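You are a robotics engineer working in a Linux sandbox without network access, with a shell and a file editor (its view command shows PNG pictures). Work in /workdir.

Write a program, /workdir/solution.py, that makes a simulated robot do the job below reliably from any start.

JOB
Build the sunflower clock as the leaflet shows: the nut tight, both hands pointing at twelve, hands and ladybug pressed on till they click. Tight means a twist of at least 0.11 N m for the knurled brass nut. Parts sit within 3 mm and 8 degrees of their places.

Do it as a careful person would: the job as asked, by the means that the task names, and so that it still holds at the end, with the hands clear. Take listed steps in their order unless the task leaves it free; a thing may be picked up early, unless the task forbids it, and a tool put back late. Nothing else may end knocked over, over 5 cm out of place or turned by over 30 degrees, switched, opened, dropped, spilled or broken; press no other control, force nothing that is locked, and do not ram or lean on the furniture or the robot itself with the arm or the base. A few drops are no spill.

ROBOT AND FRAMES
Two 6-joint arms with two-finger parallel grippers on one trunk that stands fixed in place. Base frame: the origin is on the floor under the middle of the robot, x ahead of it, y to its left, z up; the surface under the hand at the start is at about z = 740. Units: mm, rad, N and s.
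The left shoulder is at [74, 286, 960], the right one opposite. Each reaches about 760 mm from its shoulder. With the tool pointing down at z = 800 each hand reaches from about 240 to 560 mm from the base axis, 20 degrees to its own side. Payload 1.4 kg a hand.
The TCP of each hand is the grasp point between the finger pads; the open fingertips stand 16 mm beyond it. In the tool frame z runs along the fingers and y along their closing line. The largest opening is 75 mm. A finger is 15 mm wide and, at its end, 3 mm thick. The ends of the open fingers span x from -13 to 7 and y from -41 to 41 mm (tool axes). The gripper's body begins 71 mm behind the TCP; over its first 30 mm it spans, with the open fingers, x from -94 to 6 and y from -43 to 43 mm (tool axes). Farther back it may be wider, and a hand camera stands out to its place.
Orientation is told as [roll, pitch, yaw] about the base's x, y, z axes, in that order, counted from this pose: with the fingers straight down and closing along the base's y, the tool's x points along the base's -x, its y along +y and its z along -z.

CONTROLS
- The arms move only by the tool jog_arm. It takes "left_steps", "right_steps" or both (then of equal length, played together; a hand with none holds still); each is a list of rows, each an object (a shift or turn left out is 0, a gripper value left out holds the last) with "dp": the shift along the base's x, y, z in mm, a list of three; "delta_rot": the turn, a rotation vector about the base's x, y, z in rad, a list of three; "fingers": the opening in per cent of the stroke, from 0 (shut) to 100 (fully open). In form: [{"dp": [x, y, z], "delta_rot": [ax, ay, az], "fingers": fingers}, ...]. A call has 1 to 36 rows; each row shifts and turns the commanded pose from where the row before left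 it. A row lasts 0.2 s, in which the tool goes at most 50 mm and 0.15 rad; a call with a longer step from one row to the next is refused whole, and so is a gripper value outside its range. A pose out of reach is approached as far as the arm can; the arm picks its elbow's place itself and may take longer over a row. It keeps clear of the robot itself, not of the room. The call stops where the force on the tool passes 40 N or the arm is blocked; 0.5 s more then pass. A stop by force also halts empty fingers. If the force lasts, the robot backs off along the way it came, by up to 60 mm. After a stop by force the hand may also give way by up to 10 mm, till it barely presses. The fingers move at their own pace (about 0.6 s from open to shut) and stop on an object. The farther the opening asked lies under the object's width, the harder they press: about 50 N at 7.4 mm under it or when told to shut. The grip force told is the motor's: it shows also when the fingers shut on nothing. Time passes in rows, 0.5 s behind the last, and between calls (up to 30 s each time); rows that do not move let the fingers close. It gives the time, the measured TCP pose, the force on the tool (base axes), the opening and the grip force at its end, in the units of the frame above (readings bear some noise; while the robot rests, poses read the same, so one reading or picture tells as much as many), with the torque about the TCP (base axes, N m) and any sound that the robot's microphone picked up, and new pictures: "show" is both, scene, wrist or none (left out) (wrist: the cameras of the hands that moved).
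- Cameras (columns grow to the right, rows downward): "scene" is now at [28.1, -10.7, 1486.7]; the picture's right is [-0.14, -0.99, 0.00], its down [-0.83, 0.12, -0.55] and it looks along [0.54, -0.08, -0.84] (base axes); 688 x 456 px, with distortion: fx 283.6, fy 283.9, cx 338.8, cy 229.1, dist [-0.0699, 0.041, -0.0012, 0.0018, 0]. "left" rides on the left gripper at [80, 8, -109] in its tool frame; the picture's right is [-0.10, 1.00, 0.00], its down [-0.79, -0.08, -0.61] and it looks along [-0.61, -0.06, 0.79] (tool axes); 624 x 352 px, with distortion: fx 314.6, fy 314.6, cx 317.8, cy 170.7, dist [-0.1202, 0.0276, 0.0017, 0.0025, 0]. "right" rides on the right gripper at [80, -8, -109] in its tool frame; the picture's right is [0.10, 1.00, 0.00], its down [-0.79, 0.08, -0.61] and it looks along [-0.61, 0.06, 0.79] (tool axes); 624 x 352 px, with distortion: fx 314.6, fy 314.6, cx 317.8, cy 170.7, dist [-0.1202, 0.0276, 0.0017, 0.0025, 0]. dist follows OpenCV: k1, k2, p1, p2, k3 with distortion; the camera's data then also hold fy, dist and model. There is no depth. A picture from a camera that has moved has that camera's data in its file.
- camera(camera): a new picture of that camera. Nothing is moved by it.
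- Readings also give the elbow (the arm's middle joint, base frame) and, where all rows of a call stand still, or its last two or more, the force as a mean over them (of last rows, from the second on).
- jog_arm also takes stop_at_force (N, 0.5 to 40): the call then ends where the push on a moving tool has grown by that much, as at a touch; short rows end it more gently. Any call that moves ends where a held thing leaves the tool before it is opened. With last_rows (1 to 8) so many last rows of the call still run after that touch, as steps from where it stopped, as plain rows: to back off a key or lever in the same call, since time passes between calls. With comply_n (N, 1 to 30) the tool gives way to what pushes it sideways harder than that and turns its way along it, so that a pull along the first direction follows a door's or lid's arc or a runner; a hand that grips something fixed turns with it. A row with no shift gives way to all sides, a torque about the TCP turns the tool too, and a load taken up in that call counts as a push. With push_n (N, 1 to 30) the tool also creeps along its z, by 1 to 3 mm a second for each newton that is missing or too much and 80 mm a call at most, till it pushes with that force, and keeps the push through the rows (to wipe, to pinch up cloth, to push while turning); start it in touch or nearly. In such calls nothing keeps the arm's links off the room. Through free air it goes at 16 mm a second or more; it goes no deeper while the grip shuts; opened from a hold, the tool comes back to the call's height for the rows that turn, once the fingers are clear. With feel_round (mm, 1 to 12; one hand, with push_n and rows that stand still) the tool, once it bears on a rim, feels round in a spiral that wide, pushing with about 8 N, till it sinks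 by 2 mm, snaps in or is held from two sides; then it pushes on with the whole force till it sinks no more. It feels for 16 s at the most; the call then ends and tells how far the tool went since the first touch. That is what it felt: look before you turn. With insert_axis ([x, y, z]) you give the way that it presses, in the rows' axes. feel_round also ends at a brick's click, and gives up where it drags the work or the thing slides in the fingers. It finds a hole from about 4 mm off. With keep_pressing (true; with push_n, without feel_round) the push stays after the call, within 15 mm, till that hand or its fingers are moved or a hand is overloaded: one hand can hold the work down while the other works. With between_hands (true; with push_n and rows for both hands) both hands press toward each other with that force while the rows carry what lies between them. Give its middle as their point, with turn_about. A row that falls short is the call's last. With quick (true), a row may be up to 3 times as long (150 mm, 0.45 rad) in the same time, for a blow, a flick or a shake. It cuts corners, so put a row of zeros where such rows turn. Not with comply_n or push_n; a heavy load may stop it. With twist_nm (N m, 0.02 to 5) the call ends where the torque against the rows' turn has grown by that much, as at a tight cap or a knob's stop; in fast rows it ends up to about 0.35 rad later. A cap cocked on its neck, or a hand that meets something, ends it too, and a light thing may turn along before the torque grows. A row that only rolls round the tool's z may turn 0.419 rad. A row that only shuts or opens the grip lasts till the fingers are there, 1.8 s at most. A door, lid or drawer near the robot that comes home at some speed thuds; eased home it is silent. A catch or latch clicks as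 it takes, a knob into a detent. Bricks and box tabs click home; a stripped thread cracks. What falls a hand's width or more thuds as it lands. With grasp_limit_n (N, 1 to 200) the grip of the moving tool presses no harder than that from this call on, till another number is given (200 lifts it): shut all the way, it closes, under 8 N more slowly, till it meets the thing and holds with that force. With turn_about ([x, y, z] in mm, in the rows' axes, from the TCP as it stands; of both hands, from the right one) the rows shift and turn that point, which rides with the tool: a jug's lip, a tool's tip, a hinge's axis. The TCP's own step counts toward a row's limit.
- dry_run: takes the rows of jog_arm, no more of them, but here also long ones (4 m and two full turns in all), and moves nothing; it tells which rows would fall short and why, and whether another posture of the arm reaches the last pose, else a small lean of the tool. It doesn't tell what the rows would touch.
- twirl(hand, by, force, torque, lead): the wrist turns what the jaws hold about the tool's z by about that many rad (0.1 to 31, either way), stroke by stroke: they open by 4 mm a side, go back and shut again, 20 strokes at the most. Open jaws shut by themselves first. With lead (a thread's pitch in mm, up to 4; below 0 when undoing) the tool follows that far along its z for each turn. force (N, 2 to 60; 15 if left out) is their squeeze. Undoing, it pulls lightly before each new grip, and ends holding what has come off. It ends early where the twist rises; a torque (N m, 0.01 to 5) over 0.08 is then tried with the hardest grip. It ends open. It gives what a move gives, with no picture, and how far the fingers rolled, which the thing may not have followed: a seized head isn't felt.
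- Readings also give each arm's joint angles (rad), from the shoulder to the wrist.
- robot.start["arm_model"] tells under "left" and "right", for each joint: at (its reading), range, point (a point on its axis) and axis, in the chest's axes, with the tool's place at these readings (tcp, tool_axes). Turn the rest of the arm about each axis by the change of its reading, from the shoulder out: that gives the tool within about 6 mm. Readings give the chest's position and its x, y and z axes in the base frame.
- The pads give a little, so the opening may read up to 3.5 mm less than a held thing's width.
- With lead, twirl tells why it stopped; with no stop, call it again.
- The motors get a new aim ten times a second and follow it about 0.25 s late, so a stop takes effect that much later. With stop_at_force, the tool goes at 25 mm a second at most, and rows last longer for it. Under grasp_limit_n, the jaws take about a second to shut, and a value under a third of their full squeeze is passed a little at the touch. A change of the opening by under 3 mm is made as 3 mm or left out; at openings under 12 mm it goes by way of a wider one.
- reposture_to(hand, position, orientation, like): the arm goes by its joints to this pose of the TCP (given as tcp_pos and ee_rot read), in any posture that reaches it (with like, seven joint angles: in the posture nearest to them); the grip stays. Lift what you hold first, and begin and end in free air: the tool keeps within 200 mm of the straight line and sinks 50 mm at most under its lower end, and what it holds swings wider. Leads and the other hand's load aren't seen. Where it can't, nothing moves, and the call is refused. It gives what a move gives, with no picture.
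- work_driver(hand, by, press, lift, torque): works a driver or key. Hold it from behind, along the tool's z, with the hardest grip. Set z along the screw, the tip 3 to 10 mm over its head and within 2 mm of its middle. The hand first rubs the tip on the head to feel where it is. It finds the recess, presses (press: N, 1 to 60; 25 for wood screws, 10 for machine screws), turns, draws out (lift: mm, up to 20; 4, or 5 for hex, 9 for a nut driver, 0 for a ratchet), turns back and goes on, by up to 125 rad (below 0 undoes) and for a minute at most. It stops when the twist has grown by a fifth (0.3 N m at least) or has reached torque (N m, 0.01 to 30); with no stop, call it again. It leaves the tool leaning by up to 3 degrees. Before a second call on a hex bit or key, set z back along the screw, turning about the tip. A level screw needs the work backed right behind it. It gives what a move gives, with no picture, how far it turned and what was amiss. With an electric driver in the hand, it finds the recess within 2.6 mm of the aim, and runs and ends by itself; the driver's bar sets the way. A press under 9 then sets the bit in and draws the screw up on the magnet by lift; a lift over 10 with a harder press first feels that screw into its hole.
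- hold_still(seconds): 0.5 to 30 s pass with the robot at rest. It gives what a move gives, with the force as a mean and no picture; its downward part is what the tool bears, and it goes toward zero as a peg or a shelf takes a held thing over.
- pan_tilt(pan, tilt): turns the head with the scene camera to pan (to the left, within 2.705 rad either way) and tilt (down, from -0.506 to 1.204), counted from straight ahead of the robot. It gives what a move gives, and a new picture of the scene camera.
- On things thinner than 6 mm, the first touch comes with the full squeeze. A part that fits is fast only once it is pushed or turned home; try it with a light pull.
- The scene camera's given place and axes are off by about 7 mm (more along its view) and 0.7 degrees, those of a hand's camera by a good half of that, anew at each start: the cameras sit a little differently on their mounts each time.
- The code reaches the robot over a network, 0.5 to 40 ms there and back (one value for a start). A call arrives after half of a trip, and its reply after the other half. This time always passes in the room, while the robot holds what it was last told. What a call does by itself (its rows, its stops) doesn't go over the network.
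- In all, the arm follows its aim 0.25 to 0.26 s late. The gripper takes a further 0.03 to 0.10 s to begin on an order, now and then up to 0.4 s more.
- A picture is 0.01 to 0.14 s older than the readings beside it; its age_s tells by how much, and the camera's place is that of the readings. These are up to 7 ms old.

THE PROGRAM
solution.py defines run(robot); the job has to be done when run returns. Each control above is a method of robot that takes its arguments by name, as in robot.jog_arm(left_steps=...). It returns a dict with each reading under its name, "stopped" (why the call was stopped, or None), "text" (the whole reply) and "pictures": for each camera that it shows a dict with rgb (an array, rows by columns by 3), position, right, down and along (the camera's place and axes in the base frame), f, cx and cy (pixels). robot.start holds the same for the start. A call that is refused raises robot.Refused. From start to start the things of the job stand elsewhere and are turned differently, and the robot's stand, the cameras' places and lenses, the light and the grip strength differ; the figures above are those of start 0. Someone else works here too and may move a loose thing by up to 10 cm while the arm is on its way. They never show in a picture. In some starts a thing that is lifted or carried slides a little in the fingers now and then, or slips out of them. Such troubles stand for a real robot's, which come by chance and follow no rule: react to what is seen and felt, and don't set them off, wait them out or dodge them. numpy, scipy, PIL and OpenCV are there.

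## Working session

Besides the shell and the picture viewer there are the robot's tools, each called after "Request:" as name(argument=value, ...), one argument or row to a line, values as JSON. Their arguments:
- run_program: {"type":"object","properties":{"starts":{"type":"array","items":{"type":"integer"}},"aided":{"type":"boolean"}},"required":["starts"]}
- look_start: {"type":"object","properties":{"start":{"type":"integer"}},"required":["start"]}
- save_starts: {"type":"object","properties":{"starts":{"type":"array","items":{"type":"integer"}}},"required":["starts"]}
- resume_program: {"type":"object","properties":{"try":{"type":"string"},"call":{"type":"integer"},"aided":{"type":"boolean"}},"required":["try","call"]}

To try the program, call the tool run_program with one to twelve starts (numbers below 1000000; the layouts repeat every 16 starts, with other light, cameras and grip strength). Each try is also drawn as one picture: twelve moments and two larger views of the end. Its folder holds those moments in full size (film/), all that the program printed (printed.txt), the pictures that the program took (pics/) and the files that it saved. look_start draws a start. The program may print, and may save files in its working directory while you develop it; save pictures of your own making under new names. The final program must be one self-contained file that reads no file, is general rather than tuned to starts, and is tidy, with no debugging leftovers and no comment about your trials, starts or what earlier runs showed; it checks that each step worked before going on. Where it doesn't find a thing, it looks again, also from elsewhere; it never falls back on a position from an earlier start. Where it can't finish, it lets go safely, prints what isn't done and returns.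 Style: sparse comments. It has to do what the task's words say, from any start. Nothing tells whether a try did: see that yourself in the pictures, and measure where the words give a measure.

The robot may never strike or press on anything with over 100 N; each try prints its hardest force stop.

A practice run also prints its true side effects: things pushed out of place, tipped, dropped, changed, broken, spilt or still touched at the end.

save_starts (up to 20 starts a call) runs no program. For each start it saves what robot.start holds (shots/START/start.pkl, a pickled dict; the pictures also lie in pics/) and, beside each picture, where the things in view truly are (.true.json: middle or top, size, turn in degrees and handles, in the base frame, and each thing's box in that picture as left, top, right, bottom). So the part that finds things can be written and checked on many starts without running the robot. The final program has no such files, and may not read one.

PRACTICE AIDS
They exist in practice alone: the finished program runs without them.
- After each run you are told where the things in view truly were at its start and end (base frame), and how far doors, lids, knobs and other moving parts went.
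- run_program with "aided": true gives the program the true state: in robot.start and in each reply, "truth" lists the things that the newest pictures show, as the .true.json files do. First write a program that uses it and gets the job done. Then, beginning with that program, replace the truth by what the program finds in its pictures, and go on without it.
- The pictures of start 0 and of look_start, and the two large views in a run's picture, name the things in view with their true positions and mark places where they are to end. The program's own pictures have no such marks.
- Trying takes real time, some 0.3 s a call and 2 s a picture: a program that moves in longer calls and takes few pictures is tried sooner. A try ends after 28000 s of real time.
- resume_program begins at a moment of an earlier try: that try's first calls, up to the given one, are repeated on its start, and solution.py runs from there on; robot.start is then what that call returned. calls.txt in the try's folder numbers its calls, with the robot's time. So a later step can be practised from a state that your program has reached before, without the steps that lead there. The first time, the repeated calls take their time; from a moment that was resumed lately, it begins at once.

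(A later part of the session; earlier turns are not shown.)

View /workdir/view/a.png

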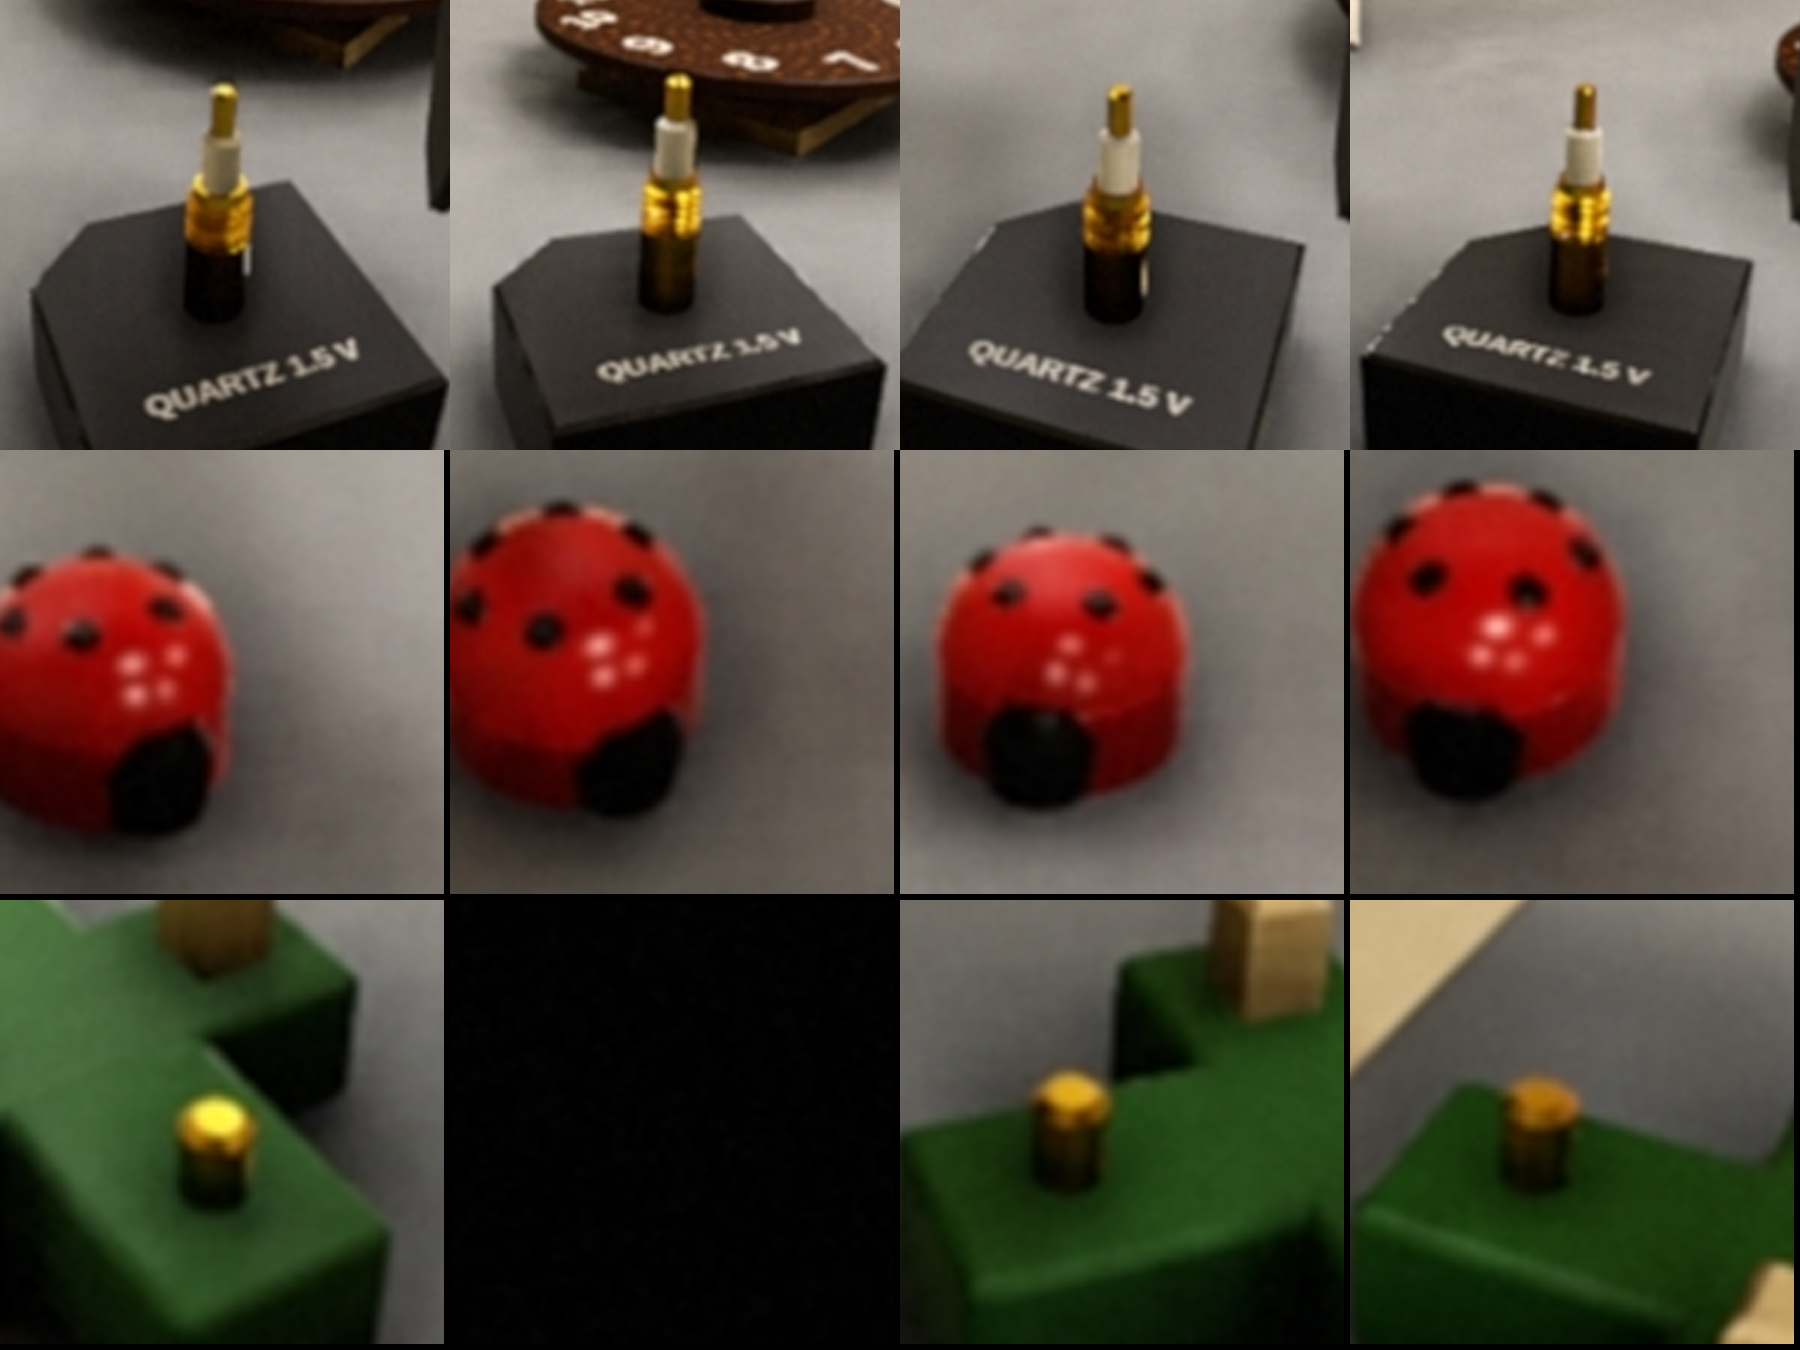

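View /workdir/view/b.png

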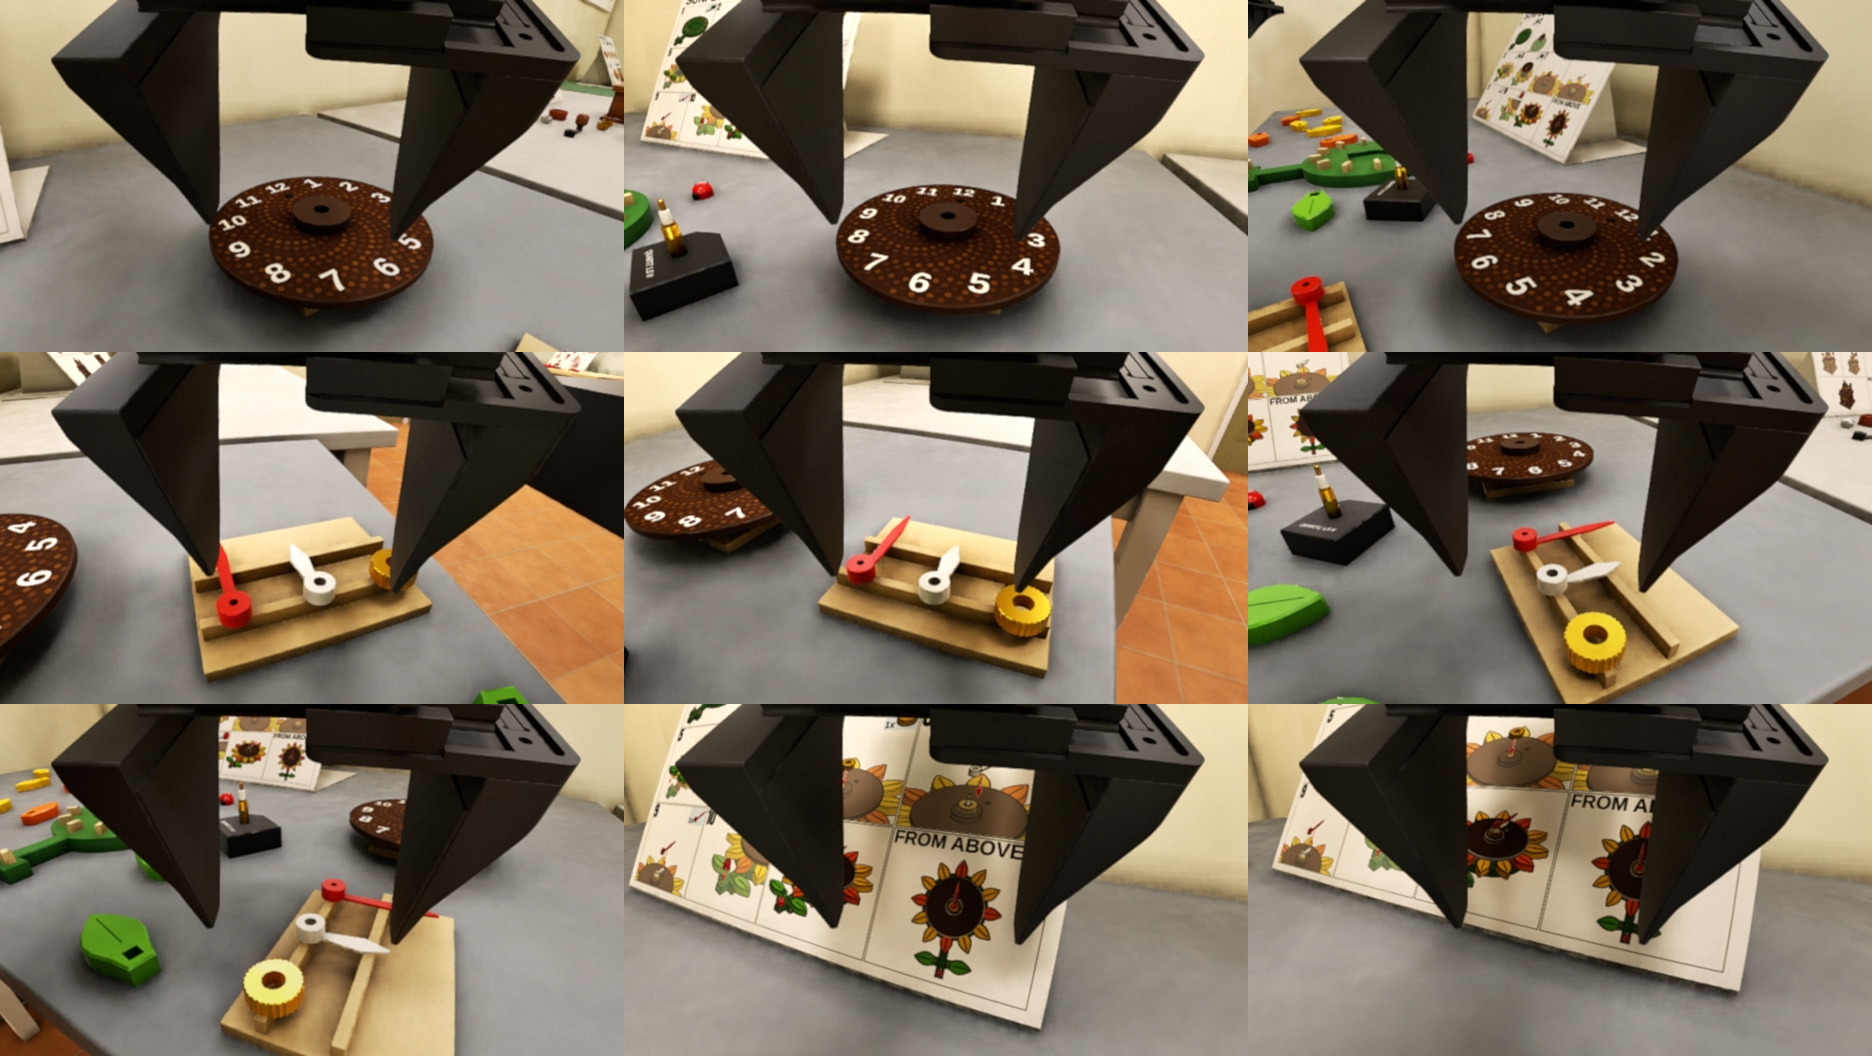

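```bash
cd /workdir; ls; ls src dev; cat build.sh; cat src/10_geom.py src/20_vision.py src/25_hand.py
```

```text
build.sh
dev
pics
runs
shots
solution.py
src
start0
view
dev:
__pycache__
back.pkl
cal4.pkl
crop.py
e1.py
hand.pkl
lib0.py
mont.py
rec.py
sheet.py
sweep.pkl
t1.py
t10.py
t11.py
t12.py
t2.py
t3.py
t4.py
t5.py
t6.py
t7.py
t8.py
t9.py
v.py

src:
10_geom.py
20_vision.py
25_hand.py
40_kin.py
45_arm.py
#!/bin/sh
# usage: build.sh [dev file to append]
cd /workdir; cat src/[0-9]*.py $1 > solution.py
import cmath
import functools
import itertools
import math

import cv2
import numpy as np
from scipy.optimize import least_squares, linear_sum_assignment
from scipy.spatial import ConvexHull
from scipy.spatial.transform import Rotation

TABLE = 740.0
DOWN = np.diag([-1.0, 1.0, -1.0])
UP = np.array([0.0, 0.0, 1.0])


# ---------------------------------------------------------------- geometry

def rot(v):
    return cv2.Rodrigues(np.asarray(v, float))[0]


def rotvec(R):
    return Rotation.from_matrix(R).as_rotvec()


def pose(p=(0, 0, 0), R=None):
    T = np.eye(4)
    T[:3, 3] = p
    if R is not None:
        T[:3, :3] = R
    return T


def flat(x, y, z, yaw=0.0):
    return pose((x, y, z), rot([0, 0, yaw]))


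def inv(T):
    return pose(-T[:3, :3].T @ T[:3, 3], T[:3, :3].T)


def apply(T, P):
    return np.asarray(P, float) @ T[:3, :3].T + T[:3, 3]


def twist(x):
    return pose(x[:3], rot(x[3:]))


def untwist(T):
    return np.r_[T[:3, 3], rotvec(T[:3, :3])]


def heading(T):
    return math.atan2(T[1, 0], T[0, 0])


def lean(T):
    return math.acos(min(1.0, max(-1.0, T[2, 2])))


def wrap(a):
    return (a + math.pi) % (2 * math.pi) - math.pi


def norm(v):
    return float(np.linalg.norm(v))


def unit(v):
    return v / (np.linalg.norm(v, axis=-1, keepdims=True) + 1e-12)


def circle(r, n=24, at=(0, 0)):
    a = np.arange(n) * 2 * math.pi / n
    return np.c_[np.cos(a), np.sin(a)] * r + at


def rect(x0, x1, y0, y1):
    return np.array([[x0, y0], [x1, y0], [x1, y1], [x0, y1]], float)


def turned(outline, a):
    return outline @ rot([0, 0, a])[:2, :2].T


def inset(outline, d):
    e = unit(np.roll(outline, -1, 0) - outline)
    n1 = np.c_[-e[:, 1], e[:, 0]]
    n0 = np.roll(n1, 1, 0)
    return outline + d * (n0 + n1) / (1 + (n0 * n1).sum(1))[:, None]


def ring(outline, z):
    return np.c_[outline, np.full(len(outline), float(z))]


def prism(outline, z0, z1, bevel=0.0):
    if not bevel:
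        return [ring(outline, z0), ring(outline, z1)]
    return [ring(outline, z0), ring(outline, z1 - bevel), ring(inset(outline, bevel), z1)]


# ---------------------------------------------------------------- pictures

def ramp(x, a, b):
    return np.clip((x - a) / (b - a), 0, 1)


def band(x, a, b, c, d):
    return ramp(x, a, b) * ramp(x, d, c)


# Membership in a colour class by hue, saturation and value (the table's value is 1).
COLOURS = {
    "green": lambda h, s, v: band(h, 72, 88, 150, 170) * ramp(s, 0.2, 0.45) * ramp(v, 0.05, 0.12),
    "leaf": lambda h, s, v: band(h, 66, 78, 112, 125) * ramp(s, 0.3, 0.6) * ramp(v, 0.15, 0.3),
    "yellow": lambda h, s, v: band(h, 30, 38, 62, 75) * ramp(s, 0.35, 0.65) * ramp(v, 0.3, 0.5),
    "orange": lambda h, s, v: band(h, 4, 11, 30, 42) * ramp(s, 0.35, 0.65) * ramp(v, 0.3, 0.5),
    "red": lambda h, s, v: band(h, -30, -15, 10, 22) * ramp(s, 0.35, 0.6) * ramp(v, 0.25, 0.45),
    "wood": lambda h, s, v: band(h, 10, 22, 55, 80) * ramp(s, 0.1, 0.22) * ramp(v, 0.3, 0.55),
    "brass": lambda h, s, v: band(h, 15, 25, 58, 70) * ramp(s, 0.6, 0.8) * ramp(v, 0.2, 0.35),
    "brown": lambda h, s, v: band(h, -25, -8, 35, 50) * ramp(s, 0.18, 0.42) * ramp(v, 1.35, 1.0),
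    "white": lambda h, s, v: ramp(s, 0.38, 0.18) * ramp(v, 0.6, 1.0),
    "black": lambda h, s, v: ramp(v, 0.75, 0.4),
}


class View:
    """A picture with its lens and the camera's pose T in the room."""

    def __init__(self, pic, T=None):
        self.K = np.array([[pic["f"], 0, pic["cx"]], [0, pic["fy"], pic["cy"]], [0, 0, 1]])
        self.dist = np.array(pic["dist"], float)
        given = pose(pic["position"], np.array([pic["right"], pic["down"], pic["along"]]).T)
        self.T = given if T is None else T
        self.raw = pic["rgb"]
        self.size = np.array(self.raw.shape[1::-1])
        rgb = self.raw.astype(np.float32)
        few = rgb[::3, ::3].reshape(-1, 3)
        top = few.max(1)
        grey = (top - few.min(1) < 0.24 * top) & (top > 70) & (top < 225)
        table = np.median(few[grey], axis=0) if grey.sum() > 300 else np.array([135.0, 132.0, 128.0])
        self.rgb = cv2.GaussianBlur(rgb / table.astype(np.float32), (0, 0), 0.6)
        h, self.s, self.v = cv2.split(cv2.cvtColor(self.rgb, cv2.COLOR_RGB2HSV))
        self.h = np.where(h > 270, h - 360, h)
        self.maps = {}

    def colour(self, name):
        if name not in self.maps:
            self.maps[name] = COLOURS[name](self.h, self.s, self.v).astype(np.float32)
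        return self.maps[name]

    def pixels(self, X):
        """Pixels of points given in the camera's frame."""
        k1, k2, p1, p2, k3 = self.dist
        z = np.maximum(X[..., 2], 1.0)
        x, y = np.clip(X[..., 0] / z, -3, 3), np.clip(X[..., 1] / z, -3, 3)
        r = x * x + y * y
        g = 1 + r * (k1 + r * (k2 + r * k3))
        u = x * g + 2 * p1 * x * y + p2 * (r + 2 * x * x)
        w = y * g + 2 * p2 * x * y + p1 * (r + 2 * y * y)
        return np.stack([u * self.K[0, 0] + self.K[0, 2], w * self.K[1, 1] + self.K[1, 2]], -1)

    def project(self, P):
        return self.pixels(apply(inv(self.T), P))

    def rays(self, uv):
        """Directions in the camera's frame, with a depth of 1."""
        uv = np.asarray(uv, float).reshape(-1, 1, 2)
        xy = cv2.undistortPointsIter(uv, self.K, self.dist, None, None, (1, 12, 0)).reshape(-1, 2)
        return np.c_[xy, np.ones(len(xy))]

    def onto(self, uv, z):
        d = self.rays(uv) @ self.T[:3, :3].T
        return self.T[:3, 3] + d * ((z - self.T[2, 3]) / np.minimum(d[:, 2], -1e-3))[:, None]

    def within(self, uv, margin=0):
        return ((uv >= margin) & (uv <= self.size - 1 - margin)).all(-1)


def sample(image, uv):
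    uv = uv.astype(np.float32)
    return cv2.remap(image, uv[..., 0], uv[..., 1], cv2.INTER_LINEAR, borderMode=cv2.BORDER_REPLICATE)


class Shape:
    """Solids as (colour, rings from bottom to top), and holes as (colour, outline, colour inside)."""

    def __init__(self, solids, holes=(), step=2.0):
        self.colours = [c for c, _ in solids]
        self.corners = np.vstack([r for _, rings in solids for r in rings])
        self.planes, self.balls, edges = [], [], []
        for k, (_, rings) in enumerate(solids):
            pts = np.vstack(rings)
            eq = ConvexHull(pts).equations
            self.planes.append(eq[np.unique(eq.round(3), axis=0, return_index=True)[1]])
            mid = (pts.max(0) + pts.min(0)) / 2
            self.balls.append((mid, np.linalg.norm(pts - mid, axis=1).max()))
            nxt = [np.roll(r, -1, 0) for r in rings]
            sides = [unit(np.cross(b1 - a0, b0 - a1) * -1) for a0, a1, b0, b1 in zip(rings, nxt, rings[1:], nxt[1:])]
            sides = [s * np.sign((s * (r - r.mean(0))).sum()) for s, r in zip(sides, rings)]
            caps = [np.tile(unit(np.cross(r, n).sum(0)) * sign, (len(r), 1))
                    for r, n, sign in ((rings[0], nxt[0], -1), (rings[-1], nxt[-1], 1))]
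            faces = [caps[0]] + sides + [caps[1]]
            for i, r in enumerate(rings):
                edges += [(*e, k, -1) for e in zip(r, nxt[i], faces[i], faces[i + 1])]
            for i, s in enumerate(sides):
                edges += [(*e, k, -1) for e in zip(rings[i], rings[i + 1], np.roll(s, 1, 0), s)]
        self.holes = [(c, inner) for c, _, inner in holes]
        for j, (_, rim, _) in enumerate(holes):
            nxt = np.roll(rim, -1, 0)
            up = unit(np.cross(rim, nxt).sum(0))
            edges += [(a, b, up, np.cross(up, unit(b - a)), -1, j) for a, b in zip(rim, nxt)]
        a, b, n1, n2, solid, hole = (np.array(x) for x in zip(*edges))
        self.a, self.b = a, b
        count = np.maximum(1, np.round(np.linalg.norm(b - a, axis=1) / step)).astype(int)
        self.edge = np.repeat(np.arange(len(a)), count)
        self.t = np.concatenate([(np.arange(n) + 0.5) / n for n in count])[:, None]
        e = self.edge
        self.points = a[e] + (b - a)[e] * self.t
        self.along = unit(b - a)[e]
        self.weight = np.minimum(1.0, np.linalg.norm(b - a, axis=1) / step)[e]
        self.n1, self.n2, self.solid, self.hole = n1[e], n2[e], solid[e], hole[e]


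def cast(rays, things, skip=None):
    """Depth and colour of what rays from the camera meet first; things are (shape, pose in the camera)."""
    depth = np.full(len(rays), np.inf)
    colour = np.full(len(rays), "", dtype="U8")
    length = (rays * rays).sum(1)
    for i, (shape, T) in enumerate(things):
        o, d = inv(T)[:3, 3], rays @ T[:3, :3]
        for k, (eq, (mid, radius)) in enumerate(zip(shape.planes, shape.balls)):
            m = mid - o
            near = m @ m - (d @ m) ** 2 / length < radius ** 2
            if i == 0 and skip is not None:
                near &= skip != k
            idx = np.flatnonzero(near)
            if not len(idx):
                continue
            slope = d[idx] @ eq[:, :3].T
            t = -(eq[:, :3] @ o + eq[:, 3]) / np.where(np.abs(slope) < 1e-9, 1e-9, slope)
            enter = np.where(slope < -1e-9, t, -np.inf).max(1)
            leave = np.where(slope >= -1e-9, t, np.inf).min(1)
            hit = (enter < leave) & (enter > 0) & (enter < depth[idx])
            depth[idx[hit]] = enter[hit]
            colour[idx[hit]] = shape.colours[k]
    return depth, colour


def outline(view, shape, T, others, margin=2.5):
    """Visible outline samples of a shape at T (camera frame): indices, outward normals, colours within and without."""
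    sight = inv(T)[:3, 3] - shape.points
    f1, f2 = (shape.n1 * sight).sum(1), (shape.n2 * sight).sum(1)
    idx = np.flatnonzero(np.where(shape.hole < 0, f1 * f2 < 0, f1 > 0.25 * np.linalg.norm(sight, axis=1)))
    X = apply(T, shape.points[idx])
    uv = view.pixels(X)
    keep = view.within(uv, 4) & (X[:, 2] > 20)
    idx, X, uv = idx[keep], X[keep], uv[keep]
    if not len(idx):
        return idx, uv, np.array([], "U8"), np.array([], "U8"), np.zeros(0)
    tangent = view.pixels(X + 0.5 * shape.along[idx] @ T[:3, :3].T) - uv
    span = np.linalg.norm(tangent, axis=1)
    normal = unit(np.c_[tangent[:, 1], -tangent[:, 0]])
    hole = shape.hole[idx]
    out = np.where(hole[:, None] < 0, shape.n1[idx] + shape.n2[idx], shape.n2[idx])
    normal *= np.sign(((view.pixels(X + 0.5 * out @ T[:3, :3].T) - uv) * normal).sum(1))[:, None]
    inner = np.array([shape.colours[s] if h < 0 else shape.holes[h][0] for s, h in zip(shape.solid[idx], hole)], "U8")
    things = [(shape, T)] + list(others)
    skip = shape.solid[idx]
    d_in, c_in = cast(view.rays(uv - margin * normal), things, skip)
    d_out, outer = cast(view.rays(uv + margin * normal), things, skip)
    slack = X[:, 2] - 2.5 * margin * X[:, 2] / view.K[0, 0]
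    outer = np.where(hole < 0, outer, np.array([shape.holes[h][1] if h >= 0 else "" for h in hole], "U8"))
    keep = ((d_in > slack) | ((c_in == inner) & (hole < 0))) & (d_out > slack) & (outer != inner)
    weight = shape.weight[idx] * np.minimum(1.0, span * 2 * X[:, 2] / view.K[0, 0]) ** 2
    return idx[keep], normal[keep], inner[keep], outer[keep], weight[keep]


def edges_near(view, uv, normal, inner, outer, reach):
    """Offset along each normal to the nearest edge with the right colour within, and its strength."""
    s = np.arange(-reach - 3, reach + 3.01, 0.5)
    grid = uv[:, None] + s[None, :, None] * normal[:, None]
    member = np.zeros(grid.shape[:2], np.float32)
    for name in set(inner):
        rows = inner == name
        member[rows] = sample(view.colour(name), grid[rows])
    rgb = sample(view.rgb, grid)
    dark = outer == "hole"
    member[dark] = rgb[dark].max(2) / np.maximum(rgb[dark].max((1, 2)), 0.2)[:, None]
    drop = (member[:, 2:-10] + member[:, 4:-8] - member[:, 8:-4] - member[:, 10:-2]) / 2
    k = (drop * np.exp(-0.25 * (s[6:-6] / reach) ** 2)).argmax(1)
    n = np.arange(len(uv))
    strength, k = drop[n, k], k + 6
    within, without = rgb[n, k - 5], rgb[n, k + 5]
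    # Judged across the part's own colour, its shading doesn't shift the edge.
    own = unit(within)
    vivid = ~dark & ~np.isin(inner, ("black", "brown", "white")) & ~np.isin(outer, ("black", "brown"))
    axis = without - within
    axis -= own * (own * axis).sum(1, keepdims=True) * np.where(vivid & (inner != "wood"), 0.85, 0.0)[:, None]
    line = (rgb * unit(axis)[:, None]).sum(2)
    slope = np.pad(line[:, 2:] - line[:, :-2], ((0, 0), (1, 1)))
    window = k[:, None] + np.arange(-4, 5)
    j = window[n, slope[n[:, None], window].argmax(1)]
    a, b, c = slope[n, j - 1], slope[n, j], slope[n, j + 1]
    offset = s[j] + 0.5 * np.clip(0.5 * (a - c) / np.minimum(a - 2 * b + c, -1e-6), -1, 1)
    return offset, ramp(strength, 0.15, 0.5) * ramp(b, 0.01, 0.04)


class Fit:
    def __init__(self, T, share, count, info):
        self.T, self.share, self.count, self.info = T, share, count, info

    def good(self, share=0.6, count=20):
        return self.share >= share and self.count >= count


def fit(view, parts, T, sigma, others=(), reaches=(8, 5, 3, 2, 2), prior=None):
    """Refines the pose T (camera frame) of a group of (shape, pose in the group) on its outlines.

    sigma is the doubt about the prior pose, in the group's own axes. Others may hide parts of it."""
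    prior = T if prior is None else prior
    firm = 1 / np.asarray(sigma, float) ** 2
    share, count, H = 0.0, 0, np.zeros((6, 6))
    for reach in reaches:
        found = []
        for i, (shape, at) in enumerate(parts):
            rest = [(s, T @ a) for j, (s, a) in enumerate(parts) if j != i] + list(others)
            idx, normal, inner, outer, weight = outline(view, shape, T @ at, rest)
            found.append((apply(at, shape.points[idx]), normal, inner, outer, weight))
        P, normal, inner, outer, weight = (np.concatenate(x) for x in zip(*found))
        if len(P) < 6:
            return Fit(T, 0.0, 0, H)
        uv = view.pixels(apply(T, P))
        offset, strength = edges_near(view, uv, normal, inner, outer, reach)
        goal = (uv * normal).sum(1) + offset
        for scale in np.maximum(0.5, reach * np.array([0.6, 0.4, 0.25, 0.2])):
            here = (view.pixels(apply(T, P)) * normal).sum(1)
            J = np.stack([((view.pixels(apply(T @ twist(d), P)) * normal).sum(1) - here) / d.sum()
                          for d in np.diag([1e-2] * 3 + [1e-4] * 3)], 1)
            miss = goal - here
            w = weight * strength / (1 + (miss / scale) ** 2) ** 2 / max(1.0, scale) ** 2
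            H = J.T @ (J * w[:, None])
            T = T @ twist(np.linalg.solve(H + np.diag(firm), J.T @ (w * miss) - firm * untwist(inv(prior) @ T)))
        agree = weight * (np.abs(miss) < 1.2) * (strength > 0.3)
        share, count = agree.sum() / weight.sum(), agree.sum()
    return Fit(T, share, count, H)


# ---------------------------------------------------------------- the gripper

SIDE = {"right": 1, "left": -1}
TIP = 16.0
# Sections of a finger: z, rear x, front x, inner y, outer y.
FINGER_END = [(-30, -46.5, 7, 2.3, 15.5), (-9.5, -26.8, 7, 0.6, 7.1), (TIP, -5.2, 7, 0, 2.75)]
FINGER_ROOTS = ([(-60.9, -66, 7, 1.7, 25.1), (-52.7, -60, 7, 1.7, 25.1)],
                [(-68.6, -66, 5.6, 2.7, 24.5), (-47.7, -56, 5.6, 2.7, 24.4)])


@functools.lru_cache(maxsize=None)
def gripper(side, width):
    def span(x0, x1, y0, y1, sign):
        return rect(x0, x1, *sorted((sign * (width / 2 + y0), sign * (width / 2 + y1))))

    solids = [("black", prism(rect(-94, -0.9, -37.8, 37.8), -100, -68.9))]
    for sign, root, front in zip((SIDE[side], -SIDE[side]), FINGER_ROOTS, (-20, 5.7)):
        rings = [ring(span(*s[1:], sign), s[0]) for s in root + FINGER_END]
        solids += [("black", rings[:4]), ("black", rings[3:]),
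                   ("black", prism(span(-94, front, -35, 20, sign), -72, -61.7))]
    return Shape(solids)
```

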